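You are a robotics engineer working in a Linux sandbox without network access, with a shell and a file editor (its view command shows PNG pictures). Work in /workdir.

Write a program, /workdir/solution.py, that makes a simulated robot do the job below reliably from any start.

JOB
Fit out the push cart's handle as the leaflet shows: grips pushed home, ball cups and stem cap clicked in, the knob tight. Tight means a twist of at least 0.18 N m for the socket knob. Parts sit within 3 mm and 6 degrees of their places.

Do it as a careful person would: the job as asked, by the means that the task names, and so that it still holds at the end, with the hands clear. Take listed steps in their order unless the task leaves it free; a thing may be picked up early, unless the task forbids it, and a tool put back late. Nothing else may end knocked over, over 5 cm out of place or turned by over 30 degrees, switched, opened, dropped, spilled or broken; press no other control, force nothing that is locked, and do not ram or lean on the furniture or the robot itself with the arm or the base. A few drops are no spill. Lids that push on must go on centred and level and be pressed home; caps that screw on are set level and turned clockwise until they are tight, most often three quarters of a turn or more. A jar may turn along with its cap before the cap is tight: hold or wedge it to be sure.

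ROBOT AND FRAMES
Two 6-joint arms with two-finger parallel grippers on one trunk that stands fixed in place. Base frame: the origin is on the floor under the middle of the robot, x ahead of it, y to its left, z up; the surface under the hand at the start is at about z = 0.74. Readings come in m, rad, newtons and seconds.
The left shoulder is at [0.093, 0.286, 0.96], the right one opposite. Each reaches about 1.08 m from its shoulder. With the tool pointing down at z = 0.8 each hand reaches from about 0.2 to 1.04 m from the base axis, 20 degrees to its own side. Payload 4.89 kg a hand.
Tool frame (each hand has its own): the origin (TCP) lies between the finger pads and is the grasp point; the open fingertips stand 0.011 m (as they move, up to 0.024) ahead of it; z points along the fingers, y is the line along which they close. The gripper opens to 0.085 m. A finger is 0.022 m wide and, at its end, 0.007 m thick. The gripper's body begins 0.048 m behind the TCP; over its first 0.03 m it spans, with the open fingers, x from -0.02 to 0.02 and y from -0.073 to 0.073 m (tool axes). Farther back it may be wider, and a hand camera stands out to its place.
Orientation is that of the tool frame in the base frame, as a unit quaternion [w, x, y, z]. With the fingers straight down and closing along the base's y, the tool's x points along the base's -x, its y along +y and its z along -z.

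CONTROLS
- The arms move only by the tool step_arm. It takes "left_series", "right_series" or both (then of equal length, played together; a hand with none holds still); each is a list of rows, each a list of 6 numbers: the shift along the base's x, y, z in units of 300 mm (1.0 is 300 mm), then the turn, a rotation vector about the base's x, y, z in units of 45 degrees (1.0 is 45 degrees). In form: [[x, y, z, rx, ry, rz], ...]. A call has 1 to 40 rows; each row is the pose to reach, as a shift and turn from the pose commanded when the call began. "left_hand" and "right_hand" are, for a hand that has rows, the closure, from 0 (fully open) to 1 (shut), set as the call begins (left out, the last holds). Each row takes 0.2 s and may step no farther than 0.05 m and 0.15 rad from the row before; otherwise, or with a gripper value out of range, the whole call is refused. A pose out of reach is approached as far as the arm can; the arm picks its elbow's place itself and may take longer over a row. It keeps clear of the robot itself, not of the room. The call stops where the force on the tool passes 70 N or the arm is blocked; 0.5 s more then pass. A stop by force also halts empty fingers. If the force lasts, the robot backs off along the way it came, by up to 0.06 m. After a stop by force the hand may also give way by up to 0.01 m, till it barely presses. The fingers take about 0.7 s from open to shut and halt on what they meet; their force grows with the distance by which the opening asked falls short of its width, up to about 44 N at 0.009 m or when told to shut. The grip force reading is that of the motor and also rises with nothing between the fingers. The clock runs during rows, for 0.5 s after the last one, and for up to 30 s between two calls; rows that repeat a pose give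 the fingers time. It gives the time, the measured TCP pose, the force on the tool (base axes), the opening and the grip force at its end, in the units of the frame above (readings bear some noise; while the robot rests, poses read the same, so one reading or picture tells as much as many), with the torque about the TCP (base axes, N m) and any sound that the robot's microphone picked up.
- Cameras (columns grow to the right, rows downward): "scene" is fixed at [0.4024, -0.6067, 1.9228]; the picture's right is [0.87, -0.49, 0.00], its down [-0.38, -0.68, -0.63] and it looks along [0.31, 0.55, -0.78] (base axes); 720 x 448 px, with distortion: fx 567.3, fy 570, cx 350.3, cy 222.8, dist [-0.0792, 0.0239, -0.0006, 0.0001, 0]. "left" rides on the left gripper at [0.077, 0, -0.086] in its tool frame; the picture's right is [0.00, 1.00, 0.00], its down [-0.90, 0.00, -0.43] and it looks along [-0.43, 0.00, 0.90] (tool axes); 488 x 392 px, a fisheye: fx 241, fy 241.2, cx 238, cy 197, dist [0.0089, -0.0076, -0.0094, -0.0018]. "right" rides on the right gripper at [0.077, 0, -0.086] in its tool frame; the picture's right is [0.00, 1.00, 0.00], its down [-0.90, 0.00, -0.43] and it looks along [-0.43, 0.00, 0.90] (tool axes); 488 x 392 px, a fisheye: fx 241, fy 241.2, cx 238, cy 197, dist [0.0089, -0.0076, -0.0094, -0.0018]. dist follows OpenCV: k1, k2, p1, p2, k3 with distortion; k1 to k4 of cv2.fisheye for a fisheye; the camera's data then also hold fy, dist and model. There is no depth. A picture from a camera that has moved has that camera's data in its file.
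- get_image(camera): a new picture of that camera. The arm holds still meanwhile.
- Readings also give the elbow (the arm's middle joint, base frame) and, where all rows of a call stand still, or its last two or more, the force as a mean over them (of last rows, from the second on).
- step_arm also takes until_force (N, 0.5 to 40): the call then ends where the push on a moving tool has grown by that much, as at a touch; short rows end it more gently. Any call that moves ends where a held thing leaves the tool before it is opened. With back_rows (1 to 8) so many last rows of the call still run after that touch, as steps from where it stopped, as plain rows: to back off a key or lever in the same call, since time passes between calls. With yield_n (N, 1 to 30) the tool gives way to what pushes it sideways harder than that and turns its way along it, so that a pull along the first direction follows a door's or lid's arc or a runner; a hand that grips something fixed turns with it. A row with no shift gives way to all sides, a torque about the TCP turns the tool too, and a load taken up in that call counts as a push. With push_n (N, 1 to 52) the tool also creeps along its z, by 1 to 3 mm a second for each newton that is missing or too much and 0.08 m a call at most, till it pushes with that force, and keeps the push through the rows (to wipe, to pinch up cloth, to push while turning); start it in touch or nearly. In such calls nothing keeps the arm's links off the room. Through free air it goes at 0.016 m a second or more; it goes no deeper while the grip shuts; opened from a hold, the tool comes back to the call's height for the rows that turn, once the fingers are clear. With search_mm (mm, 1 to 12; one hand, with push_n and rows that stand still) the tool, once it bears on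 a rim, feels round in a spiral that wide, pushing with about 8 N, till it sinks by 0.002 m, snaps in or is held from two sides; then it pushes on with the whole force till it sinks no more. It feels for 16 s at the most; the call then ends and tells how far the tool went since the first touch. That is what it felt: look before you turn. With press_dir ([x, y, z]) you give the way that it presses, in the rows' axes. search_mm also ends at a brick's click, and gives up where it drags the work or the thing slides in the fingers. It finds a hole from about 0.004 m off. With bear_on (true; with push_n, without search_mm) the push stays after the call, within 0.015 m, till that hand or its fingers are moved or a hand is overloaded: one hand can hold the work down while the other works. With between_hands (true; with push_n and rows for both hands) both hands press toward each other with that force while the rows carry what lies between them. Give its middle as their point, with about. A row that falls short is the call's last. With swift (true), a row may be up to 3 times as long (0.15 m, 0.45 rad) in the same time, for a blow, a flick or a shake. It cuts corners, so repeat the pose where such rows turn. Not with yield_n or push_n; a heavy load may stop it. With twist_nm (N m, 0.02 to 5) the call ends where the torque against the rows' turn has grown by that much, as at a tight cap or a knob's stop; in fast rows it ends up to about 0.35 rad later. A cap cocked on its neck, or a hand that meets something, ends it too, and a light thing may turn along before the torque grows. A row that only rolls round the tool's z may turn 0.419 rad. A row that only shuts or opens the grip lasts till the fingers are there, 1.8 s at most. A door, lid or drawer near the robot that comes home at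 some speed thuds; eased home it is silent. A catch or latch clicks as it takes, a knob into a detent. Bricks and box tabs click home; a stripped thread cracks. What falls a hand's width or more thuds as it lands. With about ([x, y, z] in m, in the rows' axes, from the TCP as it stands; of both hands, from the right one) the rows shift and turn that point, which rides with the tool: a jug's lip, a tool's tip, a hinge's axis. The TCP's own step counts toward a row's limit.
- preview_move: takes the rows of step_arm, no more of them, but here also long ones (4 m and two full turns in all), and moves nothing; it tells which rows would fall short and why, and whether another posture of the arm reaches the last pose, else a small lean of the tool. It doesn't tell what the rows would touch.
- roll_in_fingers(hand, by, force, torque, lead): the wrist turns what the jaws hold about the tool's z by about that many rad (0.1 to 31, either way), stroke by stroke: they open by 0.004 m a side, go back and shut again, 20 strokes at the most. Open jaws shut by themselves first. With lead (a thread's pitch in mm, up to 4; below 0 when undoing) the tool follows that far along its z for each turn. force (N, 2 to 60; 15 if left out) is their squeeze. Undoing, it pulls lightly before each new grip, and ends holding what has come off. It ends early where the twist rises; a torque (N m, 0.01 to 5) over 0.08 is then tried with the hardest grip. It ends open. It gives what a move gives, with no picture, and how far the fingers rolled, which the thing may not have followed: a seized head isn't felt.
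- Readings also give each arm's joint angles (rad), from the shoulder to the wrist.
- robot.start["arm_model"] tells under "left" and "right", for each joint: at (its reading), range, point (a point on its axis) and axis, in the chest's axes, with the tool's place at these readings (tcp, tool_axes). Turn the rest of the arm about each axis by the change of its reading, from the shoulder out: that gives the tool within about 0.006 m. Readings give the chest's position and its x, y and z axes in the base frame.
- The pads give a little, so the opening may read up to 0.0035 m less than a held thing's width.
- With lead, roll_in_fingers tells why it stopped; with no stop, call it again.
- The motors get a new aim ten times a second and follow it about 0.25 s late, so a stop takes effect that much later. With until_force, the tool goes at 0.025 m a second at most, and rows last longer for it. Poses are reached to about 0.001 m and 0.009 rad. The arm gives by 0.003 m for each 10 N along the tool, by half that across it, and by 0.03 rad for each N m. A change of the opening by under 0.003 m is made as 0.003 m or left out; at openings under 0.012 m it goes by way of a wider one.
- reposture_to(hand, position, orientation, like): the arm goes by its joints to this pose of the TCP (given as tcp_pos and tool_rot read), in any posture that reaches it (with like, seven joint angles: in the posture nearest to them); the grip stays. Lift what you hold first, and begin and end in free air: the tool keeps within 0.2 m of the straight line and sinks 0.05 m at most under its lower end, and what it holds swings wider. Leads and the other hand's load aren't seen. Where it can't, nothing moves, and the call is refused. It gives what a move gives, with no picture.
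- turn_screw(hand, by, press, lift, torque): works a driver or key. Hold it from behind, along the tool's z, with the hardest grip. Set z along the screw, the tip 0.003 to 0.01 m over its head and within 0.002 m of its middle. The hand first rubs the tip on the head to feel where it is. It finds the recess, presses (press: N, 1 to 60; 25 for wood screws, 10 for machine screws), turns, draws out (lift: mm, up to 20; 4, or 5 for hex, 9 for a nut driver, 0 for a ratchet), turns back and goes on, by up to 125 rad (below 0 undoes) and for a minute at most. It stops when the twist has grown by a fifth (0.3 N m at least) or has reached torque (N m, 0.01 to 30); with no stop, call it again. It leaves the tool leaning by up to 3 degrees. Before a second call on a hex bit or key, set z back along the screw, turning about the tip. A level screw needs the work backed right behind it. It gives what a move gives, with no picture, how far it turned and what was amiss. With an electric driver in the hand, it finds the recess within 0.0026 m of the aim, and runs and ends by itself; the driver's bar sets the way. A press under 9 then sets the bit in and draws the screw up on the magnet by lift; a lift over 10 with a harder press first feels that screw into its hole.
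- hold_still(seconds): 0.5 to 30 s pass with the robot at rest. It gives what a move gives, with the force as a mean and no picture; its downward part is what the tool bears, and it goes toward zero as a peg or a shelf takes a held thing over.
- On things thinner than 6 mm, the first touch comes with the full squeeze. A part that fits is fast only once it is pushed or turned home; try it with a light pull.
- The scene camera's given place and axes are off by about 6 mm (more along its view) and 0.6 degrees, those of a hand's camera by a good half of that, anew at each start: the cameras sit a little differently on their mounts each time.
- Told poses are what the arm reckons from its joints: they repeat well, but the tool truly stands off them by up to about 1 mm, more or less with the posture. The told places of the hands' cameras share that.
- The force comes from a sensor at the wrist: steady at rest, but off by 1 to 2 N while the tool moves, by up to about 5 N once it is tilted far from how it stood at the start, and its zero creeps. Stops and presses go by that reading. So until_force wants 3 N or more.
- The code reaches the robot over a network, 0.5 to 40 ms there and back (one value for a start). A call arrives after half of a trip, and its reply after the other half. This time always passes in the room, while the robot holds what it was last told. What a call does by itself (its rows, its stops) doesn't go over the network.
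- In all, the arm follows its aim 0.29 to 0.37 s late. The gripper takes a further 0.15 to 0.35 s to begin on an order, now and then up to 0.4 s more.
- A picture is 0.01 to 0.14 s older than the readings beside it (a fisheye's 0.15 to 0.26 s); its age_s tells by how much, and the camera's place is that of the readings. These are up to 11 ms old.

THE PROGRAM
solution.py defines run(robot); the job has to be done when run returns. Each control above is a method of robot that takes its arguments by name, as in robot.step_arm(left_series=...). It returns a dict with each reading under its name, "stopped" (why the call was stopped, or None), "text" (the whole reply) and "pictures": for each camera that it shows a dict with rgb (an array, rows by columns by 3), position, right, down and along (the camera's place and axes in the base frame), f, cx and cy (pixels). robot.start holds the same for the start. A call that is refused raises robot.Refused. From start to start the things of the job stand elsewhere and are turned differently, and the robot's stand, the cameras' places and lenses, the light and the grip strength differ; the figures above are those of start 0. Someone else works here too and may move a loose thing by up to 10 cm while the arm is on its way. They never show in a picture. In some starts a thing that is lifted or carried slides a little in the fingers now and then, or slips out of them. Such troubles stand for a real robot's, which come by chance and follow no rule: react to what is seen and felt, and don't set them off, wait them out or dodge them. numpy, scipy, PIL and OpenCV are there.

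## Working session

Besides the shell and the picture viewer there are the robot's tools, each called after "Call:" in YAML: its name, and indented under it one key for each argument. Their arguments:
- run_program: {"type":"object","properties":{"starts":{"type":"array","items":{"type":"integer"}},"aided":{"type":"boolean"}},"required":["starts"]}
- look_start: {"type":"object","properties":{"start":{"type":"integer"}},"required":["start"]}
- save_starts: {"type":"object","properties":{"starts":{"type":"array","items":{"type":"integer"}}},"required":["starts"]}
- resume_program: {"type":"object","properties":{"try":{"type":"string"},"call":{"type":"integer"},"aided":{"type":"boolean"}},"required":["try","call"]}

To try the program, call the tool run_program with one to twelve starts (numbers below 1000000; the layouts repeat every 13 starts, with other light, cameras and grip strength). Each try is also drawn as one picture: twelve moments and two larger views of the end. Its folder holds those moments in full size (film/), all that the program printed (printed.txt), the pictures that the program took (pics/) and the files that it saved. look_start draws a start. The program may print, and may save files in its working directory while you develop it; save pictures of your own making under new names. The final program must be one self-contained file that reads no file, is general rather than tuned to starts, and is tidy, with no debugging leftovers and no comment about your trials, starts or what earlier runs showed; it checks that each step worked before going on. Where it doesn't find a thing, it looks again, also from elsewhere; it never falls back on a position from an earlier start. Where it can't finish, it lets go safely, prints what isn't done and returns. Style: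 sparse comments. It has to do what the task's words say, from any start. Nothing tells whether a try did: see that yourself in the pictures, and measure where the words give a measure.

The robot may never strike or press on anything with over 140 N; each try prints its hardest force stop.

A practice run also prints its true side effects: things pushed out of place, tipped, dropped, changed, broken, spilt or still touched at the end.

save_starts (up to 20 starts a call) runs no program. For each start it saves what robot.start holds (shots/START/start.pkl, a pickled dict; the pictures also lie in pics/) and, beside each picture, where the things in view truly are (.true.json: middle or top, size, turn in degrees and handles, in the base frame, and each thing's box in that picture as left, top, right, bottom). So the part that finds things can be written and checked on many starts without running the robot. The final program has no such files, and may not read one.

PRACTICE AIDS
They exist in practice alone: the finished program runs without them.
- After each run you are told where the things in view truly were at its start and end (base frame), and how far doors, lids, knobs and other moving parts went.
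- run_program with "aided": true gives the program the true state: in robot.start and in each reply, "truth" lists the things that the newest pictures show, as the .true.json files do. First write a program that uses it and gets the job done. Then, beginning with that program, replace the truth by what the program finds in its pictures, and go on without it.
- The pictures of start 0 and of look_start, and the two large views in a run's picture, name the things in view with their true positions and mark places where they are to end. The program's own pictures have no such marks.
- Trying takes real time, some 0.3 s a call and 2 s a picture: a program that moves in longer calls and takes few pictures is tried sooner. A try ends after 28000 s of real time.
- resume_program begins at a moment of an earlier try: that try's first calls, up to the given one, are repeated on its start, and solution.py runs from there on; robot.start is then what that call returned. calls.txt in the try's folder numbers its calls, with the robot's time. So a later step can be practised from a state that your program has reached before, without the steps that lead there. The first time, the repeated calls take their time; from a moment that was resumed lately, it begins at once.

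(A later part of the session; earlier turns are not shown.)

```bash
cd /workdir; cat p1_geometry.py p2_models.py
```

```text
"""Fits out the push cart's handle console, step by step as its leaflet shows."""
import itertools
from contextlib import suppress
from dataclasses import dataclass, field
from functools import cached_property, lru_cache

import cv2
import numpy as np
from scipy.ndimage import gaussian_filter, gaussian_filter1d, map_coordinates, maximum_filter, minimum_filter
from scipy.optimize import least_squares
from scipy.spatial import ConvexHull
from scipy.spatial.transform import Rotation

MM = 0.001
DEG = np.pi / 180
UP = np.array([0.0, 0.0, 1.0])
inv = np.linalg.inv
norm = np.linalg.norm


# ---------------------------------------------------------------- geometry

def turn(vector):
    return Rotation.from_rotvec(vector).as_matrix()


def frame(at=(0, 0, 0), axes=None, yaw=0.0):
    pose = np.eye(4)
    pose[:3, :3] = turn(yaw * UP) if axes is None else axes
    pose[:3, 3] = at
    return pose


def carry(pose, points):
    return np.asarray(points) @ pose[:3, :3].T + pose[:3, 3]


def shifted(pose, shift):
    return frame(pose[:3, 3] + shift, pose[:3, :3])


def nudged(pose, step):
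    """The pose shifted by step[:3] and turned about its own origin by step[3:]."""
    return frame(pose[:3, 3] + step[:3], turn(step[3:]) @ pose[:3, :3])


def between(start, end):
    """The step that nudges start into end."""
    return np.r_[end[:3, 3] - start[:3, 3], Rotation.from_matrix(end[:3, :3] @ start[:3, :3].T).as_rotvec()]


def swing(source, target):
    """The least turn, as a vector, that takes one direction into another."""
    axis = np.cross(source, target)
    return unit(axis) * np.arctan2(norm(axis), source @ target)


def yaw_of(pose):
    return np.arctan2(pose[1, 0], pose[0, 0])


def tilt_of(pose):
    """How many degrees a pose's z leans from the vertical."""
    return np.arccos(np.clip(pose[2, 2], -1, 1)) / DEG


def wrap(angle, period=2 * np.pi):
    return (angle + period / 2) % period - period / 2


def unit(vector):
    return vector / (norm(vector, axis=-1, keepdims=True) + 1e-12)


def heading(angle):
    return np.array([np.cos(angle), np.sin(angle), 0.0])


def circle(radius, z, x=0, y=0, count=40):
    angle = np.arange(count) * 2 * np.pi / count
    return np.c_[x + radius * np.cos(angle), y + radius * np.sin(angle), np.full(count, z)]


def oblong(x0, x1, y0, y1, z, corner=0):
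    if not corner:
        return np.array([[x1, y1, z], [x0, y1, z], [x0, y0, z], [x1, y0, z]], float)
    centres = oblong(x0 + corner, x1 - corner, y0 + corner, y1 - corner, z)
    return np.array([centre + corner * heading((k + j / 4) * np.pi / 2)
                     for k, centre in enumerate(centres) for j in range(5)])


def lathe(*profile, x=0, y=0):
    return np.vstack([circle(radius, z, x, y) for radius, z in profile])


def rod(radius, z0, z1, bevel=0.0, x=0, y=0):
    if not bevel:
        return lathe((radius, z0), (radius, z1), x=x, y=y)
    return lathe((radius - bevel, z0), (radius, z0 + bevel), (radius, z1 - bevel),
                 (radius - bevel, z1), x=x, y=y)


def slab(x0, x1, y0, y1, z0, z1, corner=0, bevel=0.0):
    layers = [(bevel, z0), (0, z0 + bevel), (0, z1 - bevel), (bevel, z1)] if bevel else [(0, z0), (0, z1)]
    return np.vstack([oblong(x0 + d, x1 - d, y0 + d, y1 - d, z, max(corner - d, 0.1) if corner else 0)
                      for d, z in layers])


def sphere(radius, count=900):
    z = (np.arange(count) + 0.5) / count * 2 - 1
    angle = np.arange(count) * np.pi * (3 - np.sqrt(5))
    return radius * np.c_[np.sqrt(1 - z * z) * np.cos(angle), np.sqrt(1 - z * z) * np.sin(angle), z]


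class Shape:
    """Convex pieces and flat closed rims (anticlockwise, seen from outside), given in mm."""

    def __init__(self, pieces, rims=(), colour=None):
        loops = [np.asarray(points, float) * MM for points in list(pieces) + list(rims)]
        ends = np.cumsum([len(points) for points in loops])
        spans = [np.arange(end - len(points), end) for end, points in zip(ends, loops)]
        self.points = np.vstack(loops)
        self.pieces, self.rims = spans[:len(pieces)], spans[len(pieces):]
        self.colour = colour
        self.planes = [self._faces(points) for points in loops[:len(pieces)]]
        self.boxes = [(points.min(0), points.max(0)) for points in loops[:len(pieces)]]
        self.middle = (self.points.min(0) + self.points.max(0)) / 2
        self.radius = norm(self.points - self.middle, axis=1).max()

    @staticmethod
    def _faces(points):
        normals = ConvexHull(points).equations[:, :3]
        normals = normals[np.unique(np.round(normals * 3), axis=0, return_index=True)[1]]
        normals = np.vstack([normals, np.eye(3), -np.eye(3)])
        return np.c_[normals, -(points @ normals.T).max(0)]

    def distances(self, pose, points, limit=0.03):
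        """About how far each point is from the shape, at most limit; below 0 inside."""
        local = (points - pose[:3, 3]) @ pose[:3, :3]
        found = np.full(len(points), limit)
        close = np.flatnonzero(norm(local - self.middle, axis=1) < self.radius + limit)
        for planes, (low, high) in zip(self.planes, self.boxes):
            near = close[((local[close] > low - limit) & (local[close] < high + limit)).all(1)]
            found[near] = np.minimum(found[near], (local[near] @ planes[:, :3].T + planes[:, 3]).max(1))
        return found

    @lru_cache(maxsize=64)
    def skin(self, spacing, pieces=None):
        """Points spread over the surface, or over that of the first so many pieces."""
        found = []
        for piece in self.pieces[:pieces]:
            for a, b, c in self.points[piece][ConvexHull(self.points[piece]).simplices]:
                count = int(max(norm(a - b), norm(b - c), norm(c - a)) / spacing * 1.5) + 1
                u, v = np.tril_indices(count + 1)
                found.append(a + np.outer(u, b - a) / count + np.outer(v, c - b) / count)
        found = np.vstack(found)
        outermost = found[np.argsort(-norm(found - self.middle, axis=1))]
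        return outermost[np.unique(np.round(outermost / spacing), axis=0, return_index=True)[1]]

    @cached_property
    def core(self):
        """Points well inside the first piece, which bears the shape's colour."""
        points = self.points[self.pieces[0]]
        picks = np.random.default_rng(0).integers(len(points), size=(2, 120))
        mix = np.linspace(0, 1, 120)[:, None]
        return 0.8 * (mix * points[picks[0]] + (1 - mix) * points[picks[1]]) + 0.2 * points.mean(0)

    def pierced(self, pose, eye, points, reach=1.0, skip=None):
        """Which sight lines from the eye, up to reach times as far as the points, pass through the shape."""
        start = (eye - pose[:3, 3]) @ pose[:3, :3]
        rays = (points - eye) @ pose[:3, :3]
        hit = np.zeros(len(points), bool)
        if not (norm(np.cross(unit(rays), self.middle - start), axis=1) < self.radius).any():
            return hit
        for index, planes in enumerate(self.planes):
            height = planes[:, :3] @ start + planes[:, 3]
            slope = rays @ planes[:, :3].T + 1e-12
            cut = -height / slope
            enter = np.where(slope < 0, cut, 0).max(1)
            leave = np.where(slope > 0, cut, np.inf).min(1)
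            hit |= (enter < np.minimum(leave, reach)) & (True if skip is None else skip != index)
        return hit


# ---------------------------------------------------------------- the gripper

def finger_joints(opening):
    """In mm, in the tool's y and z: the pad's face and tip, and the joints of one finger's links."""
    face = opening / MM / 2
    knuckle = np.array([face + 7.5, -77.5 + np.sqrt(57.5 ** 2 - (face - 5.7) ** 2)])
    swing = np.arcsin(37 / 57.5) - np.arcsin((face - 5.7) / 57.5)
    crank = np.array([30.6, -83.5]) + 31.8 * np.array([np.cos(swing - 0.13), np.sin(swing - 0.13)])
    return face, knuckle[1] + 44.5, knuckle, knuckle + [18, -6.5], crank


def finger_shape(opening):
    face, tip, knuckle, heel, crank = finger_joints(opening)

    def link(half_width, *joints):
        return np.array([[x, y + 6.5 * np.cos(a), z + 6.5 * np.sin(a)] for x in (-half_width, half_width)
                         for y, z in joints for a in np.arange(8) * np.pi / 4])

    side = [slab(-11, 11, face, face + 7.5, tip - 37.5, tip),
            slab(-7.5, 7.5, face + 7, face + 14, tip - 42, tip - 10),
            link(13.5, knuckle, heel), link(19.5, (13.2, -77.5), knuckle), link(13.5, heel, crank),
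            link(13.5, crank, (30.6, -83.5))]
    return Shape(side + [points * [1, -1, 1] for points in side] + [slab(-37, 37, -37, 37, -150, -65, 25)])


@lru_cache(maxsize=None)
def hand_points(opening_mm):
    """The surface of the gripper, its camera and the wrist."""
    fingers = finger_shape(opening_mm * MM)
    fine, coarse = fingers.skin(3.5 * MM), fingers.skin(7 * MM)
    bulk = Shape([slab(30, 100, -24, 24, -135, -72), rod(45, -300, -140)]).skin(12 * MM)
    return np.vstack([fine[fine[:, 2] > -20 * MM], coarse[coarse[:, 2] <= -20 * MM], bulk])


# ---------------------------------------------------------------- the console
# Its frame: the middle cup hole on its top face; x away from the bar, y along the bar.

BENCH = 0.74
DECK = BENCH + 50 * MM
BAR_X, BAR_Z, BAR_END, COLLAR = -56, 3.6, 158.2, 56


def along_bar(points):
    return points[:, [0, 2, 1]] + [BAR_X, 0, BAR_Z]


CONSOLE = Shape(
    [slab(-26, 86, -110, 110, -26, 0, 11.5), slab(20.2, 72, -206.2, -90, -26, 0, 11.5),
     slab(28.2, 63.8, 100, 130.3, -26, 0, 3), slab(-74, -26, -23, 23, -14.4, 20.2, 3, 1.5),
     along_bar(rod(11, -BAR_END, BAR_END, 1.5)), along_bar(rod(15.7, COLLAR - 4, COLLAR)),
     along_bar(rod(15.7, -COLLAR, 4 - COLLAR))],
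    [circle(12.7, 0, 0, y) for y in (-60, 0, 60)] + [circle(2.75, 0, 60, y) for y in (-12, -40, -68)]
    + [circle(6.7, 0, -4, -96), circle(4, 0, 60, -96), oblong(35.6, 78.2, 9.7, 100.4, 0),
       oblong(35.5, 56.6, 115.7, 126.8, 0)], "grey")


# ---------------------------------------------------------------- the parts

def star(radius, z):
    angle = np.arange(60) * np.pi / 30
    spoke = radius + 1.7 * np.sin(5 * angle)
    return np.c_[spoke * np.cos(angle), spoke * np.sin(angle), np.full(60, z)]


def sleeve(squash=1.0):
    size = np.array([1, squash, 1])
    return Shape([rod(16.7, -50, 50, 1.7)[:, [2, 0, 1]] * size],
                 [circle(11.5, 50)[:, [2, 0, 1]] * size, circle(11.5, -50)[::-1, [2, 0, 1]] * size], "dark")


GRIP = sleeve()
CAP = Shape([rod(13.7, 0, 14.1, 0.8)], [circle(12.9, 14.4), circle(13.7, 0)[::-1], circle(5, 0)[::-1]], "red")
CUP = Shape([rod(20, 9.8, 22.4, 1), rod(12, 0, 11, 0.8)], [circle(15, 22.4), circle(11.5, 0)[::-1]], "green")
BALL = Shape([sphere(21.4)], [], "white")
LID = Shape([slab(-49, 49, -25, 25, 6.3, 10, 3), slab(-45, 45, -21, 21, 0, 7), slab(-20, 20, -5, 5, 9, 24, 1)],
            [oblong(-49, 49, -25, 25, 10, 3), oblong(-19.8, 19.8, -4.7, 4.7, 23.8)], "blue")
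TEE = Shape([lathe((0.8, 0), (2.1, 6), (2.1, 45)), lathe((2.1, 44), (5.4, 53), (5.4, 54))], [], "orange")
PENCIL = Shape([rod(3.2, 0, 74), lathe((3.2, 73.5), (0.5, 88))], [], "yellow")
BRUSH = Shape([rod(5.8, 0, 52), rod(5.8, 51, 69), rod(8.7, 68, 77), rod(8.1, 76, 96)], [], "blue")
HOLDER = Shape([rod(38, 0, 55.8, 0.6), slab(36, 53, -9.8, 9.8, 48, 55.8), slab(43, 53, -9.8, 9.8, 26, 50)],
               [circle(35.3, 55.8)], "dark")
HOOK = Shape([slab(37, 53, -9.7, 9.7, 53, 56)], [], "grey")
SOCKET = Shape([np.vstack([rod(14.1, 0, 12, 0.6), rod(20.9, 0, 12, 0.6, 54)]), rod(20.9, 0, 35, 0.3, 54)],
               [circle(15.35, 35, 54), circle(4.3, 12), circle(3.4, 12, 22)], "red")
KNOB = Shape([np.vstack([star(15.1, 11), star(15.1, 20.1), star(12.9, 22.4)]), rod(10.1, 0, 12)],
             [star(15.3, 20.3), circle(9.8, 0)[::-1]], "dark")
TUBE = Shape([rod(14.85, 0, 100, 1), rod(17.7, 96, 110.6, 1.3)], [circle(12.9, 110.7)], "dark")
BOARD = Shape([slab(-78, 92, -97, 97, -50, -40), slab(-22, 82, -60, 60, -41, -25)])
BENCHTOP = (Shape([slab(400, 1500, -800, 1200, -50, 0)]), frame(BENCH * UP))
SUNK = Shape([rod(30, 0, 19)])
SPECK = Shape([sphere(10, 60)])
STUDS = Shape([rod(4.5, 20, 30, x=-54), rod(3.5, 0, 21, x=46, y=-130), rod(3, 0, 10, x=46, y=-152)])


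def at(x, y, z, yaw=0):
    return frame(np.array([x, y, z]) * MM, yaw=yaw * DEG)


@dataclass(eq=False)
class Kind:
    """A sort of part. Lengths are in mm, angles in degrees; heights count from the part's origin."""
    name: str
    shape: Shape
    seats: list
    entry: float             # its way from the mouth of its seat to home
    width: float             # what the jaws close on
    hold: tuple              # the middle of that
    tip: float               # the lowest that the fingertips may come
    period: float = 0        # the turn after which it looks the same; 0 if it is round
    keyed: bool = False      # whether it has to be turned one way in its seat
    rest: float = 0          # its height over the bench as it is laid out
    pitches: tuple = (0, 15, 30)
    across: tuple = (0,)     # the ways that the hand may head
    around: tuple = (0,)     # turns of the whole grasp about the part's axis
    along: tuple = (0,)      # shifts of the whole grasp along the part's x


STEEP = (0, 15, 25, 35, 45)
GRIPS = Kind("foam grip", GRIP, [at(BAR_X, side * (COLLAR + 50), BAR_Z, -90 * side) for side in (1, -1)],
             BAR_END - COLLAR, 33, (-20, 0, 0), -12, 180, True, rest=16.5, pitches=(0, 15, -15), across=(0, 180),
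             along=(0, -14, 18))
CAPS = Kind("stem cap", CAP, [at(-54, 0, 20.2)], 9.6, 28, (0, 0, 9), 2.5)
CUPS = Kind("ball cup", CUP, [at(0, y, -10) for y in (-60, 0, 60)], 10, 39.5, (0, 0, 18), 12)
BALLS = Kind("golf ball", BALL, [at(0, y, 27.3) for y in (0, -60, 60)], 6, 42.7, (0, 0, 0), -11, rest=30, pitches=STEEP)
LIDS = Kind("lid", LID, [at(57, 55, -6.5, 90)], 6.5, 10, (0, 0, 19), 12, 180, True, across=(0, 180))
TEES = Kind("golf tee", TEE, [at(60, y, -22) for y in (-12, -40, -68)], 22, 10.8, (0, 0, 53), 38, rest=5, pitches=STEEP)
PENCILS = Kind("pencil", PENCIL, [at(60, -96, -22)], 22, 7, (0, 0, 64), 48, rest=5, pitches=STEEP)
BRUSHES = Kind("brush", BRUSH, [at(-4, -96, -22)], 22, 17.6, (0, 0, 72), 58, rest=5, pitches=STEEP)
HOLDERS = Kind("drink holder", HOLDER, [at(46, 169.2, -48, -90)], 22, 4.4, (0, -36, 46), 34, 360, True,
               pitches=(0, 15), across=(0, 180), around=(0, 180, 40, 140, -45, -135, -90))
SOCKETS = Kind("umbrella socket", SOCKET, [at(46, -130, 0, -90)], 21, 42, (54, 0, 26), 14, 360, True,
               pitches=(0, 15), across=tuple(range(0, 360, 30)))
KNOBS = Kind("knob", KNOB, [at(46, -130, 13)], 8, 31.6, (0, 1.2, 17), 9, 72, across=(0, 180))
TUBES = Kind("umbrella tube", TUBE, [at(46, -184, 12)], 24, 35.6, (0, 0, 103), 88)
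STEPS = [GRIPS, CAPS, CUPS, BALLS, LIDS, TEES, PENCILS, BRUSHES, HOLDERS, SOCKETS, KNOBS, TUBES]
PEGS = (TEES, PENCILS, BRUSHES)
RACKED = PEGS + (BALLS,)
SQUAT = (CAPS, CUPS, SOCKETS, KNOBS)
```

```bash
cd /workdir; cat p3_vision.py
```

```text
# ---------------------------------------------------------------- vision

_TILT = np.arcsin(0.4301)
MOUNT = frame([0.0767, 0, -0.0862], np.array([[0, -np.cos(_TILT), -np.sin(_TILT)], [1, 0, 0],
                                              [0, -np.sin(_TILT), np.cos(_TILT)]]))
WOOD_TINT = np.array([0.17, -0.28])


def ramp(value, low, high):
    return np.clip((value - low) / (high - low), 0, 1)


def contour(world, piece, eye):
    """Those of a convex piece's points that form its outline as seen from the eye."""
    rays = world[piece] - eye
    ahead = unit(rays.mean(0))
    side = unit(np.cross(ahead, [0.6, 0.7, 0.1]))
    flat = rays @ np.c_[side, np.cross(ahead, side)] / np.maximum(rays @ ahead, 1e-3)[:, None]
    return piece[cv2.convexHull(flat.astype(np.float32), returnPoints=False)[:, 0]]


class Eye:
    """What is learnt about a hand's camera: how it sits on its mount, and its colour cast."""

    def __init__(self):
        self.seat = np.zeros(6)
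        self.cast = None


class View:
    def __init__(self, picture, eye, opening):
        self.eye, self.opening = eye, opening
        self.rgb = np.asarray(picture["rgb"], np.float32)
        self.focal = np.array([picture["f"], picture.get("fy", picture["f"])])
        self.centre = np.array([picture["cx"], picture["cy"]])
        self.lens = np.asarray(picture["dist"], float)
        axes = np.array([picture["right"], picture["down"], picture["along"]], float).T
        self.told = frame(picture["position"], Rotation.from_matrix(axes).as_matrix())
        self.tool = self.told @ inv(MOUNT)
        level = np.log(cv2.GaussianBlur(self.rgb, (0, 0), 0.7) + 6)
        self.light = level[..., 1]
        self.tint = level[..., [0, 2]] - level[..., 1:2]
        self.fingers = finger_shape(opening)
        self._maps, self._open = {}, None

    def camera(self, seat=None):
        return self.told @ nudged(np.eye(4), self.eye.seat if seat is None else seat)

    def project(self, points, camera=None):
        camera = self.camera() if camera is None else camera
        local = (np.asarray(points) - camera[:3, 3]) @ camera[:3, :3]
        off = np.hypot(local[..., 0], local[..., 1]) + 1e-12
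        angle = np.arctan2(off, local[..., 2])
        square = np.minimum(angle, 1.25) ** 2
        k = self.lens
        bent = angle * (1 + square * (k[0] + square * (k[1] + square * (k[2] + square * k[3]))))
        return local[..., :2] * (bent / off)[..., None] * self.focal + self.centre

    def sample(self, image, pixels, order=1):
        return map_coordinates(image, [pixels[..., 1], pixels[..., 0]], order=order, mode="nearest")

    def framed(self, pixels, margin=5):
        height, width = self.light.shape
        return ((pixels > margin) & (pixels < np.array([width, height]) - 1 - margin)).all(-1) \
            & (norm((pixels - self.centre) / self.focal, axis=-1) < 1.02)

    def cover(self, things, margin):
        """True where the picture shows one of the things, each a shape with its pose."""
        mask = np.zeros(self.light.shape, np.uint8)
        eye = self.camera()[:3, 3]
        for shape, pose in things:
            world = carry(pose, shape.points)
            for piece in shape.pieces:
                loop = world[contour(world, piece, eye)]
                edges = loop[:, None] + np.arange(6)[:, None] / 6 * (np.roll(loop, -1, 0) - loop)[:, None]
                cv2.fillPoly(mask, [(self.project(edges.reshape(-1, 3)) * 16).round().astype(np.int32)], 1, shift=4)
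        return cv2.dilate(mask, np.ones((2 * margin + 1, 2 * margin + 1))) > 0

    def open_sight(self):
        """1 where the picture shows the room, 0 where it shows the gripper or nothing."""
        if self._open is None:
            grid = np.dstack(np.meshgrid(np.arange(self.light.shape[1]), np.arange(self.light.shape[0])))
            self._open = (self.framed(grid, 1) & ~self.cover([(self.fingers, self.tool)], 3)).astype(np.float32)
        return self._open

    def visible(self, points, blockers):
        pixels = self.project(points)
        seen = self.framed(pixels) & (self.sample(self.open_sight(), pixels, 0) > 0)
        for shape, pose in blockers:
            seen &= ~shape.pierced(pose, self.camera()[:3, 3], points)
        return seen

    def filling(self, shape, pose, blockers=()):
        """The share of a thing that should be in sight, and how much of that has its colour."""
        points = carry(pose, shape.core)
        seen = self.visible(points, blockers)
        like = self.sample(self.likeness(shape.colour), self.project(points))
        return seen.mean(), like[seen].sum() / max(seen.sum(), 1)

    def learn_cast(self):
        seen = (self.open_sight() > 0) & (self.light > np.percentile(self.light, 50))
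        tint = self.tint[seen]
        tint = tint[(tint[:, 0] - tint[:, 1] > 0.28) & (tint[:, 0] > 0)]
        self.eye.cast = np.median(tint, 0) - WOOD_TINT

    def likeness(self, colour):
        """How much each pixel has a part's colour, from 0 to 1."""
        if colour not in self._maps:
            red, blue = np.moveaxis(self.tint - self.eye.cast, -1, 0)
            neutral = ramp(red - blue, 0.33, 0.15) * ramp(red - blue, -0.4, -0.25) * ramp(abs(red + blue), 0.5, 0.3)
            wood = ramp(abs(red - blue - 0.45), 0.22, 0.15) * ramp(abs(red + blue + 0.11), 0.25, 0.15) \
                * ramp(self.light, 2.8, 3.3)
            brighter = self.light - np.median(self.light[wood > 0.5]) if (wood > 0.5).any() else 0
            if colour == "wood":
                found = wood
            elif colour == "grey":
                found = neutral
            elif colour == "dark":
                found = np.maximum(neutral * ramp(brighter, 0.6, 0.35),
                                   ramp(brighter, -0.9, -1.5) * ramp(np.hypot(red, blue), 0.6, 0.4))
            elif colour == "white":
                found = ramp(red - blue, 0.40, 0.25) * ramp(abs(red + blue), 0.5, 0.3) * ramp(brighter, -0.1, 0.3)
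            elif colour == "red":
                found = ramp(red, 0.22, 0.45) * ramp(red + 1.3 * blue, -0.05, 0.15)
            elif colour == "green":
                found = ramp(-red, 0.0, 0.22) * ramp(-blue, 0.03, 0.2)
            elif colour == "blue":
                found = ramp(blue - red, 0.1, 0.38)
            elif colour == "orange":
                found = ramp(red - blue, 0.8, 1.1) * ramp(red + 0.35 * blue, 0.0, 0.12) * ramp(red + 1.1 * blue, 0.0, -0.15)
            else:
                found = ramp(-blue, 0.45, 0.8) * ramp(red + 0.3 * blue, 0.2, 0.08) * ramp(red, -0.1, 0.05)
            self._maps[colour] = found.astype(np.float32)
        return self._maps[colour]

    def bench_map(self, image, z, cell, low, high):
        """The image as seen from straight above, laid on the level plane z; rows run along x."""
        x, y = np.meshgrid(np.arange(low[0], high[0], cell), np.arange(low[1], high[1], cell), indexing="ij")
        pixels = self.project(np.dstack([x, y, np.full_like(x, z)])).astype(np.float32)
        return cv2.remap(image, pixels[..., 0], pixels[..., 1], cv2.INTER_LINEAR)


class Outline:
    """Points on the edges that a posed shape should show in a view, and the edge strength across each."""

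    STEP = 0.25

    def __init__(self, view, shape, pose, blockers=(), spacing=2.5):
        self.view, self.shape = view, shape
        eye = view.camera()[:3, 3]
        world = carry(pose, shape.points)
        loops = [(contour(world, piece, eye), k) for k, piece in enumerate(shape.pieces)]
        for rim in shape.rims:
            spokes = world[rim] - world[rim].mean(0)
            facing = unit(np.cross(spokes, np.roll(spokes, -1, 0)).sum(0))
            if facing @ unit(eye - world[rim].mean(0)) > 0.15:
                loops.append((rim, -1))
        pixels = view.project(world)
        columns = [self._walk(loop, pixels, spacing, owner) for loop, owner in loops]
        first, second, share, sense, owner = np.hstack([np.zeros((5, 0))] + columns)
        self.first, self.second, self.share = first.astype(int), second.astype(int), share[:, None]
        self.total = len(share)
        points = self.points(world)
        self.pixels = view.project(points)
        along = unit(view.project(points + 1e-3 * (world[self.second] - world[self.first])) - self.pixels)
        self.normals = sense[:, None] * np.c_[along[:, 1], -along[:, 0]]
        self.outer = owner >= 0
        short = 1 - 2 * MM / norm(points - eye, axis=1)
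        keep = ~shape.pierced(pose, eye, points, np.where(self.outer, np.inf, short), owner)
        self.total = keep.sum()
        keep &= view.framed(self.pixels)
        for other, place in list(blockers) + [(view.fingers, view.tool)]:
            keep &= ~other.pierced(place, eye, points, short)
        for name in ("first", "second", "share", "pixels", "normals", "outer"):
            setattr(self, name, getattr(self, name)[keep])

    @staticmethod
    def _walk(loop, pixels, spacing, owner):
        after = np.roll(loop, -1)
        a, b = pixels[loop], pixels[after]
        marks = np.r_[0, np.cumsum(norm(b - a, axis=1) + 1e-9)]
        count = int(np.clip(marks[-1] / spacing, 8, 200))
        place = np.interp((np.arange(count) + 0.5) / count * marks[-1], marks, np.arange(len(marks)))
        edge = place.astype(int)
        sense = np.sign((a[:, 0] * b[:, 1] - a[:, 1] * b[:, 0]).sum())
        return np.array([loop[edge], after[edge], place - edge, np.full(count, sense), np.full(count, owner)])

    def points(self, world):
        return world[self.first] * (1 - self.share) + world[self.second] * self.share

    def offsets(self, world, camera=None):
        return ((self.view.project(self.points(world), camera) - self.pixels) * self.normals).sum(1)

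    def scan(self, reach):
        self.span = np.arange(-reach - 3, reach + 3.01, self.STEP)
        line = self.pixels[:, None] + self.span[None, :, None] * self.normals[:, None]
        side = 0.7 * self.normals[:, None, ::-1] * [1, -1]
        profile = np.dstack([sum(self.view.sample(self.view.rgb[..., c], line + k * side) for k in (-1, 0, 1)) / 3
                             for c in range(3)])
        self.slope = norm(gaussian_filter1d(profile, 2.6, axis=1, order=1), axis=2) / self.STEP
        contrast = self.slope / (gaussian_filter1d(profile.mean(2), 6, axis=1) + 25)
        self.strength = contrast / (contrast + 0.12)
        self.merit = self.strength - 0.7 * gaussian_filter1d(self.strength, 8, axis=1)
        if self.shape.colour:
            like = self.view.sample(self.view.likeness(self.shape.colour), line)
            fall = -gaussian_filter1d(like, 5, axis=1, order=1) / self.STEP
            self.merit = self.merit + self.outer[:, None] * np.clip(fall, -0.1, 0.3)
        return self

    def merit_at(self, offsets):
        column = np.clip(np.round((offsets - self.span[0]) / self.STEP).astype(int), 0, len(self.span) - 1)
        return self.merit[np.arange(len(self.pixels)), column].sum(-1)

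    def snap(self, around, window):
        """The nearest clear edge to each point: its offset, and a weight that is 0 where there is none."""
        slope, rows = self.slope, np.arange(len(self.pixels))
        peak = np.zeros(slope.shape, bool)
        peak[:, 1:-1] = (slope[:, 1:-1] >= slope[:, :-2]) & (slope[:, 1:-1] > slope[:, 2:])
        away = (self.span - around[:, None]) / window
        worth = peak * self.strength * np.exp(-away ** 2) * (abs(away) < 1) * (self.strength > 0.2)
        best = np.clip(worth.argmax(1), 1, slope.shape[1] - 2)
        left, top, right = slope[rows, best - 1], slope[rows, best], slope[rows, best + 1]
        fine = np.clip((left - right) / (2 * (left - 2 * top + right) - 1e-9), -1, 1)
        return self.span[best] + fine * self.STEP, (worth[rows, best] > 0) * self.strength[rows, best]


def fit_pose(views, shape, pose, freedom, sweep=(), blockers=(), held=False, slack=0.0):
    """Fits a pose to the views' edges. freedom lists steps (shift, turn) of one standard deviation each;
    sweep gives, for the first few, how many of them to search to either side. A held thing's pose and
    steps are in the tool's frame. slack is how many pixels the views may be off from one another.
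    Returns the pose and the share of the visible outline that was found."""
    freedom = np.array(freedom, float)
    amount, drift = np.zeros(len(freedom)), np.zeros(2 * len(views))

    def placed(view, x):
        moved = nudged(pose, x @ freedom)
        return view.tool @ moved if held else moved

    def offsets(lines, x):
        return [line.offsets(carry(placed(line.view, x), shape.points)) for line in lines]

    support = 0.0
    for width, window in ((np.array(sweep, float), 2.0), (np.array(sweep, float) / 5, 1.5), (np.zeros(0), 1.2)):
        lines = [Outline(view, shape, placed(view, amount), blockers) for view in views]
        lines = [line for line in lines if len(line.pixels) > 5]
        if sum(len(line.pixels) for line in lines) < 0.2 * sum(line.total for line in lines) or not lines:
            return pose, 0.0
        rates = [np.array(column).T * 10 for column in
                 zip(*[offsets(lines, amount + 0.1 * step) for step in np.eye(len(freedom))])]
        extent = np.array([max(np.percentile(abs(rate[:, k]), 90) for rate in rates) for k in range(len(width))]) * width
        for line in lines:
            line.scan(min(np.ceil(norm(extent)), 40) + 2)
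        jump = np.zeros(len(freedom))
        if len(width):
            most = int(12000 ** (1 / len(width)) / 2)
            grid = np.array(list(itertools.product(*[np.linspace(-w, w, 2 * int(np.clip(e / 0.7, 1, most)) + 1)
                                                     for w, e in zip(width, extent)])))
            merit = sum(line.merit_at(grid @ rate[:, :len(width)].T) for line, rate in zip(lines, rates))
            jump[:len(width)] = grid[merit.argmax()]
        drifts = [slack * np.kron([view is line.view for view in views], line.normals) for line in lines]
        marks = [line.snap(rate @ jump + off @ drift, window) for line, rate, off in zip(lines, rates, drifts)]
        target, weight = (np.concatenate(column) for column in zip(*marks))
        # The last unknown: blur makes a whole outline look a little too wide or too narrow.
        rate = np.c_[np.vstack(rates), np.vstack(drifts), 0.3 * np.concatenate([line.outer for line in lines])]
        jump = np.r_[jump, drift, 0]
        loose = np.r_[1 / np.maximum(np.array(sweep, float), 1), np.ones(len(jump) - len(sweep))]
        for _ in range(6):
            trust = weight / (1 + ((rate @ jump - target) / 0.6) ** 2)
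            jump = np.linalg.solve(rate.T @ (trust[:, None] * rate) + np.diag(loose ** 2),
                                   rate.T @ (trust * target) - loose ** 2 * np.r_[amount, 0 * drift, 0])
        amount, drift = amount + jump[:len(amount)], jump[len(amount):-1]
        support = np.mean((weight > 0) & (abs(rate @ jump - target) < 0.8))
    return nudged(pose, amount @ freedom), support


def steps(pivot=(0, 0, 0), **sizes):
    """Steps for fit_pose by axis name: x, y, z in mm; rx, ry, rz in degrees about a pivot off the origin."""
    names = ["x", "y", "z", "rx", "ry", "rz"]
    rows = [np.eye(6)[names.index(name)] * size * (DEG if name[0] == "r" else MM) for name, size in sizes.items()]
    return [np.r_[row[:3] + np.cross(pivot, row[3:]), row[3:]] for row in rows]
```

```bash
cd /workdir; cat p4_finding.py p5_hands.py
```

```text
# ---------------------------------------------------------------- finding things

AREA_LOW, AREA_HIGH = np.array([0.5, -0.5]), np.array([1.2, 0.75])


def evidence(views, colour, levels, cell, low, high, known=()):
    """For each level, a plan of the share of the views that show that colour there."""
    free = [view.open_sight() * ~view.cover(known, 2) for view in views]
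    layers = [np.dstack([sight, sight * view.likeness(colour)]) for view, sight in zip(views, free)]
    sums = [sum(view.bench_map(layer, z, cell, low, high) for view, layer in zip(views, layers)) for z in levels]
    return [total[..., 1] / np.maximum(total[..., 0], 1) for total in sums]


def spot(views, shape, rest, period, known=(), low=AREA_LOW, high=AREA_HIGH, cell=2 * MM, most=6):
    """Rough poses of a thing, turned about the vertical from its pose at rest, the likeliest first."""
    heights = carry(rest, shape.points[shape.pieces[0]])[:, 2]
    levels = heights.min() + np.array([0.5, 0.9]) * np.ptp(heights)
    half = int(norm(carry(rest, shape.points)[:, :2], axis=1).max() / cell) + 7
    plans = evidence(views, shape.colour, levels, cell, low - half * cell, high + half * cell, known)
    grid = np.indices((2 * half + 1, 2 * half + 1)).reshape(2, -1).T * cell - half * cell
    cuts = [shape.distances(rest, np.c_[grid, np.full(len(grid), z)]).reshape(2 * half + 1, -1) for z in levels]
    masks = [(ramp(cut, cell / 2, -cell / 2), ramp(abs(cut - 7 * MM), 5 * MM, 3 * MM)) for cut in cuts]
    kernels = [(inside / inside.sum() - around / around.sum()).astype(np.float32) for inside, around in masks]
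    yaws = np.arange(0, period, min(3.0 / half, 12 * DEG)) if period else [0.0]
    spins = [cv2.getRotationMatrix2D((half, half), yaw / DEG, 1) for yaw in yaws]
    best, which = np.full(plans[0].shape, -1.0), np.zeros(plans[0].shape)
    for yaw, spin in zip(yaws, spins):
        score = sum(cv2.filter2D(plan, -1, cv2.warpAffine(kernel, spin, kernel.shape), borderType=cv2.BORDER_CONSTANT)
                    for plan, kernel in zip(plans, kernels)) / 2
        which[score > best], best = yaw, np.maximum(best, score)
    best, which = best[half:-half, half:-half], which[half:-half, half:-half]
    peaks = np.argwhere((best == maximum_filter(best, 11)) & (best > 0.2))
    peaks = sorted(peaks, key=lambda peak: -best[tuple(peak)])[:most]
    return [(frame([*(low + peak * cell), 0], yaw=which[tuple(peak)]) @ rest, best[tuple(peak)]) for peak in peaks]


def turned_to_hook(views, pose, blockers):
    """The drink holder's pose, turned to where the views show its hook; and how clearly they do."""
    def merit(view, turned):
        line = Outline(view, HOOK, turned, blockers)
        free = norm((line.points(carry(turned, HOOK.points)) - turned[:3, 3])[:, :2], axis=1) > 40 * MM
        return line.scan(1).merit[free][:, abs(line.span) < 1.1].max(1).sum() / line.total if free.any() else 0.0

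    poses = [pose @ frame(yaw=angle * DEG) for angle in range(0, 360, 4)]
    merits = [np.mean([merit(view, turned) for view in views]) for turned in poses]
    return poses[np.argmax(merits)], max(merits)


def refine(views, kind, pose, blockers, sweep=8):
    """Fits a loose part's pose to the nearest views that show it; also returns how well it fits, from 0 to 1."""
    views = sorted((view for view in views if view.filling(kind.shape, pose, blockers)[0] > 0.4),
                   key=lambda view: norm(view.camera()[:3, 3] - pose[:3, 3]))[:3]
    if kind in PEGS and pose[2, 2] > 0.9:
        blockers = [*blockers, (SUNK, frame([*pose[:2, 3], BENCH]))]
    if not views:
        return pose, 0.0
    standing = pose[2, 2] > 0.95
    turns = {"rz": 1.0} if kind.period or not standing else {}
    leans = {"rx": 2.0, "ry": 2.0} if kind is TEES and standing else {}
    freedom = steps(pose[:3, :3] @ kind.shape.middle, x=1, y=1, **turns, z=0.15, **leans)
    reach = (sweep, sweep) + ((36 if kind is KNOBS else sweep),) * len(turns)
    pose, support = fit_pose(views, kind.shape, pose, freedom, reach, blockers)
    if kind is HOLDERS and standing:
        turned, merit = turned_to_hook(views, pose, blockers)
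        if merit > 0.2:
            pose, support = fit_pose(views, kind.shape, turned, freedom, (1, 1, 3), blockers)
    coloured = np.median([view.filling(kind.shape, pose, blockers)[1] for view in views])
    return pose, support * max(coloured, ramp(support, 0.55, 0.95))


def find(views, kind, known, low, high, count=1):
    """The poses of up to count parts of a kind that stand between two corners and are none of the known things."""
    rough = spot(views, kind.shape, frame((BENCH + kind.rest * MM) * UP), kind.period * DEG, known, low, high,
                 most=count + 5)
    fitted = [(*refine(views, kind, pose, known), score) for pose, score in rough]
    found = []
    for pose, quality, score in sorted(fitted, key=lambda entry: -entry[1] - entry[2]):
        if quality > 0.3 and quality + score > 0.8 and all(norm(pose[:3, 3] - other[:3, 3]) > 0.02 for other in found):
            found.append(pose)
    return found[:count]


def traces(view, colour, known):
    """How much each pixel shows something of a colour that is none of the known things."""
    like = view.likeness(colour) * ~view.cover([thing for thing in known if thing[0].colour == colour], 1)
    console = view.cover([thing for thing in known if thing[0] in (CONSOLE, BOARD)], 2)
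    if colour == "dark" and console.any():
        deck = np.percentile(view.light[console], 70)
        like = like * np.where(console, ramp(view.light, deck - 0.3, deck - 0.55), 1)
    return gaussian_filter(like * view.open_sight(), 1)


def blotches(views, kind, known, low, high):
    """Places in the air over the bench where the views show the part's colour, the likeliest first."""
    grid = np.stack(np.meshgrid(*map(np.arange, [*low, BENCH], [*high, DECK + 0.06], [3 * MM] * 3), indexing="ij"), -1)
    total = weight = 0
    for view in views:
        pixels = view.project(grid)
        total += view.sample(traces(view, kind.shape.colour, known), pixels)
        weight += view.sample(view.open_sight(), pixels, 0)
    filled = gaussian_filter((total / np.maximum(weight, 2)) ** 3, max(kind.width / 15, 1), mode="constant")
    peaks = (filled == maximum_filter(filled, 15)) & (filled > 0.03)
    places = grid[peaks][np.argsort(-filled[peaks])]
    depth = np.min([shape.distances(pose, places) for shape, pose in known], 0)
    return list(places[depth > (-0.02 if kind is BALLS else -2 * MM)])


def tumbled(views, kind, known, place):
    """Rough poses, in any attitude, in which a part near a place covers just the pixels of its colour."""
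    shape, count, random = kind.shape, 60, np.random.default_rng(0)
    inner = random.permutation(shape.skin(2 * MM, 1 if kind is BRUSHES else None))[:70]
    points = np.vstack([inner, shape.points[::len(shape.points) // 80 + 1]]) - inner.mean(0)
    images = [traces(view, shape.colour, known) for view in views]
    compass = circle(1, 0, count=14)[:, :2]

    def match(view, image, world):
        pixels = view.project(world)
        ends = np.take_along_axis(pixels, (pixels @ compass.T).argmax(-2)[..., None], -2)
        inside = view.sample(image + 0.6 * (1 - view.open_sight()), pixels[..., :len(inner), :])
        return inside.mean(-1) - 0.3 * sum(view.sample(image, ends + out * compass).mean(-1) for out in (2, 5))

    axes, places = Rotation.random(count, random_state=0).as_matrix(), np.tile(place, (count, 1))
    for spread in np.geomspace(1, 0.04, 28):
        jolts = random.normal(size=(count, 16, 6)) * np.repeat([8 * MM, 25 * DEG], 3) * spread
        jolts[:, 0] = 0
        axes = turn(jolts[..., 3:].reshape(-1, 3)).reshape(count, -1, 3, 3) @ axes[:, None]
        places = places[:, None] + jolts[..., :3]
        world = places[:, :, None] + points @ axes.swapaxes(2, 3)
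        scores = np.mean([match(view, image, world) for view, image in zip(views, images)], 0) \
            - 30 * np.maximum(BENCH - world[..., 2].min(-1), 0)
        axes, places, scores = (column[np.arange(count), scores.argmax(1)] for column in (axes, places, scores))
    found, axis = [], 0 if kind is GRIPS else 2
    for k in np.argsort(-scores):
        if all(axes[k][:, axis] @ other[:3, axis] < 0.94 or kind.keyed and axes[k][:, 0] @ other[:3, 0] < 0.9 for other in found):
            found.append(frame(places[k] - axes[k] @ inner.mean(0), axes[k]))
            log("  rough", places[k], round(tilt_of(found[-1])), round(scores[k], 2)) if len(found) < 4 else 0
    return found[:1 if kind is BALLS else 6]


def levelled(kind, pose):
    """The pose, set onto the bench if it is all but there; a part that looks the same either way up counts as upright."""
    gap = carry(pose, kind.shape.points)[:, 2].min() - BENCH
    pose = shifted(pose, -gap * UP) if gap < 2.5 * MM else pose
    if kind is BALLS:
        return frame(pose[:3, 3])
    if kind is GRIPS:
        side = unit(np.cross(UP, pose[:3, 0]))
        return frame(pose[:3, 3], np.c_[pose[:3, 0], side, np.cross(pose[:3, 0], side)])
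    return pose


def fit_anyhow(views, kind, known, place):
    """The pose of a part that stands or lies near a place, from close views; None if it is not there."""
    shape, best = kind.shape, (0, None)
    standing = find(views, kind, known, place[:2] - 0.04, place[:2] + 0.04)
    for index, pose in enumerate(standing + tumbled(views, kind, known, place)):
        free = index >= len(standing)
        blockers = known + [(SUNK, frame([*pose[:2, 3], BENCH]))] * bool(kind in PEGS and tilt_of(pose) < 25)
        freedom = steps(pose[:3, :3] @ shape.middle, x=1, y=1, **(dict(z=1, rx=3, ry=3, rz=3) if free else {}))
        for _ in range(2):
            pose, support = fit_pose(views, shape, pose, freedom, (1.5, 1.5), blockers, slack=1.0)
        coloured = np.median([view.filling(shape, pose, blockers)[1] for view in views])
        length = sum(len(Outline(view, shape, pose, blockers).pixels) for view in views)
        merit = (support - 0.4) * length * min(coloured + 0.3, 1) * (1 if free else 1.1)
        log("  anyhow", carry(pose, shape.middle), round(tilt_of(pose)), round(support, 2), round(coloured, 2), length, round(merit))
        if support > 0.5 and coloured > 0.4 and merit > best[0]:
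            best = (merit, levelled(kind, pose))
    return best[1]


def refit_held(view, kind, held, blockers):
    """A part's pose in the tool, which is kept close to held unless it has clearly slid; and how well it fits."""
    shape = sleeve(view.opening / (kind.width * MM)) if kind is GRIPS else kind.shape
    pivot = held[:3, :3] @ kind.hold * MM
    rest = {"rx": 0.5 if kind is TEES else 0.2, **({"rz": 0.3} if kind.period else {})}

    def fitted(start, sweep, **sizes):
        return fit_pose([view], shape, start, steps(pivot, **sizes, **rest), sweep, blockers, held=True)

    def settled(start):
        return fitted(start, (3,), y=0.5, x=0.25, z=0.12, ry=0.8 if kind is TEES else 0.1)

    best = settled(held)
    if kind in PEGS:
        ways = [UP, -UP, -view.tool[2, :3]]
        rivals = [lambda: max((settled(shifted(held, way * far * MM)) for way in ways for far in range(3, 16, 2)),
                              key=lambda fit: fit[1])]
    else:
        rivals = [lambda: fitted(held, (15, 2), z=1, y=0.5, x=0.2, ry=0.1),
                  lambda: fitted(held, (11, 11, 9), x=1, z=1, ry=1.5, y=0.5)]
    for rival in rivals:
        if best[1] < 0.78:
            slid = rival()
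            best = slid if slid[1] > best[1] + 0.14 else best
    return best


def rack_under(poses, margin, height):
    """The wooden block that a row of parts stands in."""
    first, last = max(itertools.combinations(poses, 2), key=lambda pair: norm(pair[0][:3, 3] - pair[1][:3, 3]))
    x, y = (last - first)[:2, 3] / MM
    return (Shape([slab(-margin, np.hypot(x, y) + margin, -margin, margin, 0, height)]),
            frame([*first[:2, 3], BENCH], yaw=np.arctan2(y, x)))


def spot_bench_corner(views):
    """Where the bench's near edge and its right end meet."""
    cell = 4 * MM
    wood = evidence(views, "wood", [BENCH], cell, AREA_LOW, AREA_HIGH)[0]
    rows, columns = wood.shape
    shares = (wood[:, columns // 6:-columns // 6].mean(1), wood[rows // 6:rows // 2].mean(0))
    return AREA_LOW + cell * np.array([np.argmax(share > 0.55) for share in shares])


def spot_leaflet(views, known):
    """What to keep out of: the space behind the foot of the leaflet, which leans back."""
    cell, low = 4 * MM, np.array([0.9, AREA_LOW[1]])
    paper = (evidence(views, "white", [BENCH], cell, low, AREA_HIGH, known)[0] > 0.7).astype(np.uint8)
    patches = cv2.findContours(paper, cv2.RETR_EXTERNAL, cv2.CHAIN_APPROX_SIMPLE)[0]
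    feet = [(cv2.convexHull(patch)[:, 0, ::-1] * cell + low) / MM for patch in patches if cv2.contourArea(patch) > 150]
    feet = [np.c_[foot, np.zeros(len(foot))] for foot in feet]
    return [(Shape([np.vstack([foot, foot + [150, 0, 300], foot + [300, 0, 0]])]), frame(BENCH * UP)) for foot in feet]


def calibrate(views, guess):
    """Finds the camera's seat and the console's pose together, from one hand's views of the console."""
    eye = views[0].eye
    spread = np.r_[[3 * MM] * 3, [0.4 * DEG] * 3, 0.05, 0.05, 0.7 * MM, 0.001, 0.001, 0.2]
    freedom = steps(x=1, y=1, rz=0.3, z=3, rx=0.4, ry=0.4)
    alone = [fit_pose([view], CONSOLE, guess, freedom, (18, 18, 12)) for view in views]
    good = [(view, pose) for view, (pose, support) in zip(views, alone) if support > 0.35]
    if len(good) < 3:
        return None, np.inf
    views, poses = zip(*good)
    state = np.r_[eye.seat, np.zeros(6)] / spread
    for window in (1.5, 2.0, 1.2):
        lines = [Outline(view, CONSOLE, pose, spacing=2).scan(2) for view, pose in zip(views, poses)]
        marks = [line.snap(np.zeros(len(line.pixels)), window) for line in lines]

        def misfit(x):
            world = carry(nudged(guess, (x * spread)[6:]), CONSOLE.points)
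            return np.concatenate([(line.offsets(world, line.view.camera((x * spread)[:6])) - target)
                                   * np.sqrt(weight) * np.where(line.outer, 0.4, 1.0)
                                   for line, (target, weight) in zip(lines, marks)] + [x])

        state = least_squares(misfit, state, loss="soft_l1", f_scale=0.4, max_nfev=15).x
        eye.seat = (state * spread)[:6]
        poses = [nudged(guess, (state * spread)[6:])] * len(views)
    errors = misfit(state)[:-12]
    return poses[0], np.median(abs(errors[errors != 0]))



# ---------------------------------------------------------------- the arms

DOWN = np.diag([-1.0, 1.0, -1.0])
OPEN = 0.085
GIVE = 0.6 * MM          # per newton


class Trouble(Exception):
    """A step did not go as planned."""


class DeadEnd(Exception):
    """Trying again will not help."""


def pointing(yaw, pitch=0.0):
    """Tool axes with the fingers down, closing across the heading yaw and swung toward it by pitch."""
    return turn(yaw * UP) @ turn([0, -pitch, 0]) @ DOWN


@dataclass
class Posture:
    bearing: float           # of the arm's plane
    stretch: float           # from the shoulder to the wrist
    roll: float
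    fold: float              # 1 where the wrist's axes line up
    joints: np.ndarray       # points in the wrist's housings


class Hand:
    def __init__(self, rig, side):
        self.rig, self.side = rig, side
        self.sign = 1 if side == "left" else -1
        self.base = np.array(rig.reply["chest position"]) + rig.reply["arm_model"][side]["point"][0]
        self.home = frame([0.62, 0.42 * self.sign + 0.04, 1.0], pointing(0))
        self.eye = Eye()
        self.bias = np.zeros(6)
        self.part = self.held = None

    def reading(self, name):
        return np.array(self.rig.reply[f"{self.side}_{name}"], float)

    @property
    def told(self):
        return frame(self.reading("tcp_pos"), Rotation.from_quat(np.roll(self.reading("tool_rot"), -1)).as_matrix())

    @property
    def tool(self):
        return nudged(self.told, self.bias)

    @property
    def width(self):
        return float(self.reading("gripper_width"))

    def look(self):
        reply = self.rig.call("get_image", camera=self.side)
        view = View(reply["pictures"][self.side], self.eye, self.width)
        self.bias = between(self.told, view.tool)
        if self.eye.cast is None:
            view.learn_cast()
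        return view

    def posture(self, pose):
        wrist = pose[:3, 3] - 0.242 * pose[:3, 2] - self.base
        bearing = np.arctan2(wrist[1], wrist[0]) + self.sign * np.arcsin(0.134 / max(norm(wrist[:2]), 0.134))
        side = heading(bearing + np.pi / 2)
        link = unit(np.cross(pose[:3, 2], side))
        joints = wrist + np.array([0 * link, -0.1 * link] + [self.sign * out * side - 0.1 * link for out in (0.067, 0.134)])
        roll = np.arctan2(-pose[:3, 0] @ np.cross(link, pose[:3, 2]), -pose[:3, 0] @ link)
        return Posture(bearing, norm(joints[-1]), roll, abs(pose[:3, 2] @ side), self.base + joints)

    def reaches(self, pose):
        posture = self.posture(pose)
        return 0.25 < posture.stretch < 0.803 and abs(posture.roll) < 2.8 and posture.fold < 0.9

    def _spread(self, pose):
        """A pose as position, lean from straight down, and yaw counted the way that the wrist can turn."""
        lean = swing(-UP, pose[:3, 2])
        posture = self.posture(pose)
        wound = posture.bearing + posture.roll
        return np.r_[pose[:3, 3], lean, wound + wrap(yaw_of(turn(-lean) @ pose[:3, :3] @ DOWN) - wound)]

    def line(self, start, end, stride):
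        """Poses from start, which is left out, to end."""
        a, b = self._spread(start), self._spread(end)
        count = int(max(norm(b[:3] - a[:3]) / stride, (norm(b[3:6] - a[3:6]) + abs(b[6] - a[6])) / 0.135)) + 1
        return [frame(row[:3], turn(row[3:6]) @ pointing(row[6])) for row in np.linspace(a, b, count + 1)[1:]]

    def order(self, poses, opening=None, start=None):
        start = self.tool if start is None else start
        rows = [(between(start, pose) / np.repeat([0.3, np.pi / 4], 3)).tolist() for pose in poses]
        order = {f"{self.side}_series": rows}
        if opening is not None:
            order[f"{self.side}_hand"] = float(np.clip(1 - opening / OPEN, 0, 1))
        return order

    def play(self, poses, opening=None, start=None, **options):
        """Runs through the poses, a row each; returns why the arm was stopped, if it was.
        Rows count from the last aim; where the tool is held away from that, give it as start."""
        start = self.tool if start is None else start
        while poses:
            count = min([40, len(poses)] + [k for k, pose in enumerate(poses) if norm(between(start, pose)[3:]) > 2.6])
            stopped = self.rig.call("step_arm", **self.order(poses[:count], opening, start), **options)["stopped"]
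            if stopped and "left the tool" in stopped:
                raise Trouble("the part left the fingers")
            if stopped:
                return stopped
            start, poses = poses[count - 1], poses[count:]
        return None

    def move(self, *goals, opening=None, stride=0.04, rest=0):
        """Goes through free air by way of the goals."""
        poses, last = [], self.tool
        for goal in goals:
            if norm(between(last, goal)) > 1e-5:
                poses += poses[-1:] + self.line(last, goal, stride)
            last = goal
        self.follow((poses or [last]) + [last] * rest, opening)

    def follow(self, poses, opening=None):
        stopped = self.play(poses, opening)
        miss = between(self.tool, poses[-1])
        if stopped or norm(miss[:3]) > 0.015 or norm(miss[3:]) > 0.1:
            raise Trouble(f"the {self.side} arm did not arrive: {stopped or 'it fell short'}")

    def settle(self, goal):
        """Takes out what is left of the error after a move."""
        for _ in range(2):
            if norm(between(self.tool, goal)[:3]) > 0.5 * MM:
                self.move(goal)

    def feel(self, goal, force, stride=5 * MM):
        """Goes to the goal, or until it touches; returns whether it did touch."""
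        return bool(self.play(self.line(self.tool, goal, stride), until_force=force))

    def push(self, way, force, far=0.0):
        """Pushes until the force is met, at most far and as much as the arm gives; returns whether it was met."""
        return self.feel(shifted(self.tool, way * (far + (force + 4) * GIVE)), force, 3 * MM)

    def search(self, way, radius_mm):
        self.play([self.tool] * 2, push_n=10, press_dir=way.tolist(), search_mm=radius_mm)
        self.push(way, 4, 5 * MM)

    def jaws(self, opening):
        self.play([self.tool], opening)

    def grips(self, kind):
        """Whether the opening is that of a part; foam gives, and a fallen part may be held where it is slimmer."""
        least = {GRIPS: 20, TEES: 2, BRUSHES: 9, TUBES: 27, CAPS: 11, CUPS: 19, KNOBS: 19}.get(kind, kind.width - 2.8)
        return least < self.width / MM < kind.width + 2.8


class Rig:
    def __init__(self, robot):
        self.robot, self.reply = robot, robot.start
        self.hands = [Hand(self, "left"), Hand(self, "right")]
        self.snaps = 0

    def call(self, name, **arguments):
        try:
            self.reply = {**self.reply, **getattr(self.robot, name)(**arguments)}
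        except self.robot.Refused as refusal:
            raise Trouble(f"{name} was refused: {refusal}") from refusal
        self.snaps += any(line.startswith("heard") and "snap" in line for line in self.reply["text"].splitlines())
        return self.reply

    def move_both(self, goals):
        lines = [hand.line(hand.tool, goal, 0.04) for hand, goal in zip(self.hands, goals)]
        count = max(map(len, lines)) + 2
        lines = [[hand.tool] + line + line[-1:] * (count - len(line)) for hand, line in zip(self.hands, lines)]
        for k in range(0, count, 20):
            orders = [hand.order(line[k + 1:k + 21], OPEN, line[k]) for hand, line in zip(self.hands, lines)]
            if self.call("step_arm", **orders[0], **orders[1])["stopped"]:
                raise Trouble(f"the arms were stopped: {self.reply['stopped']}")
```

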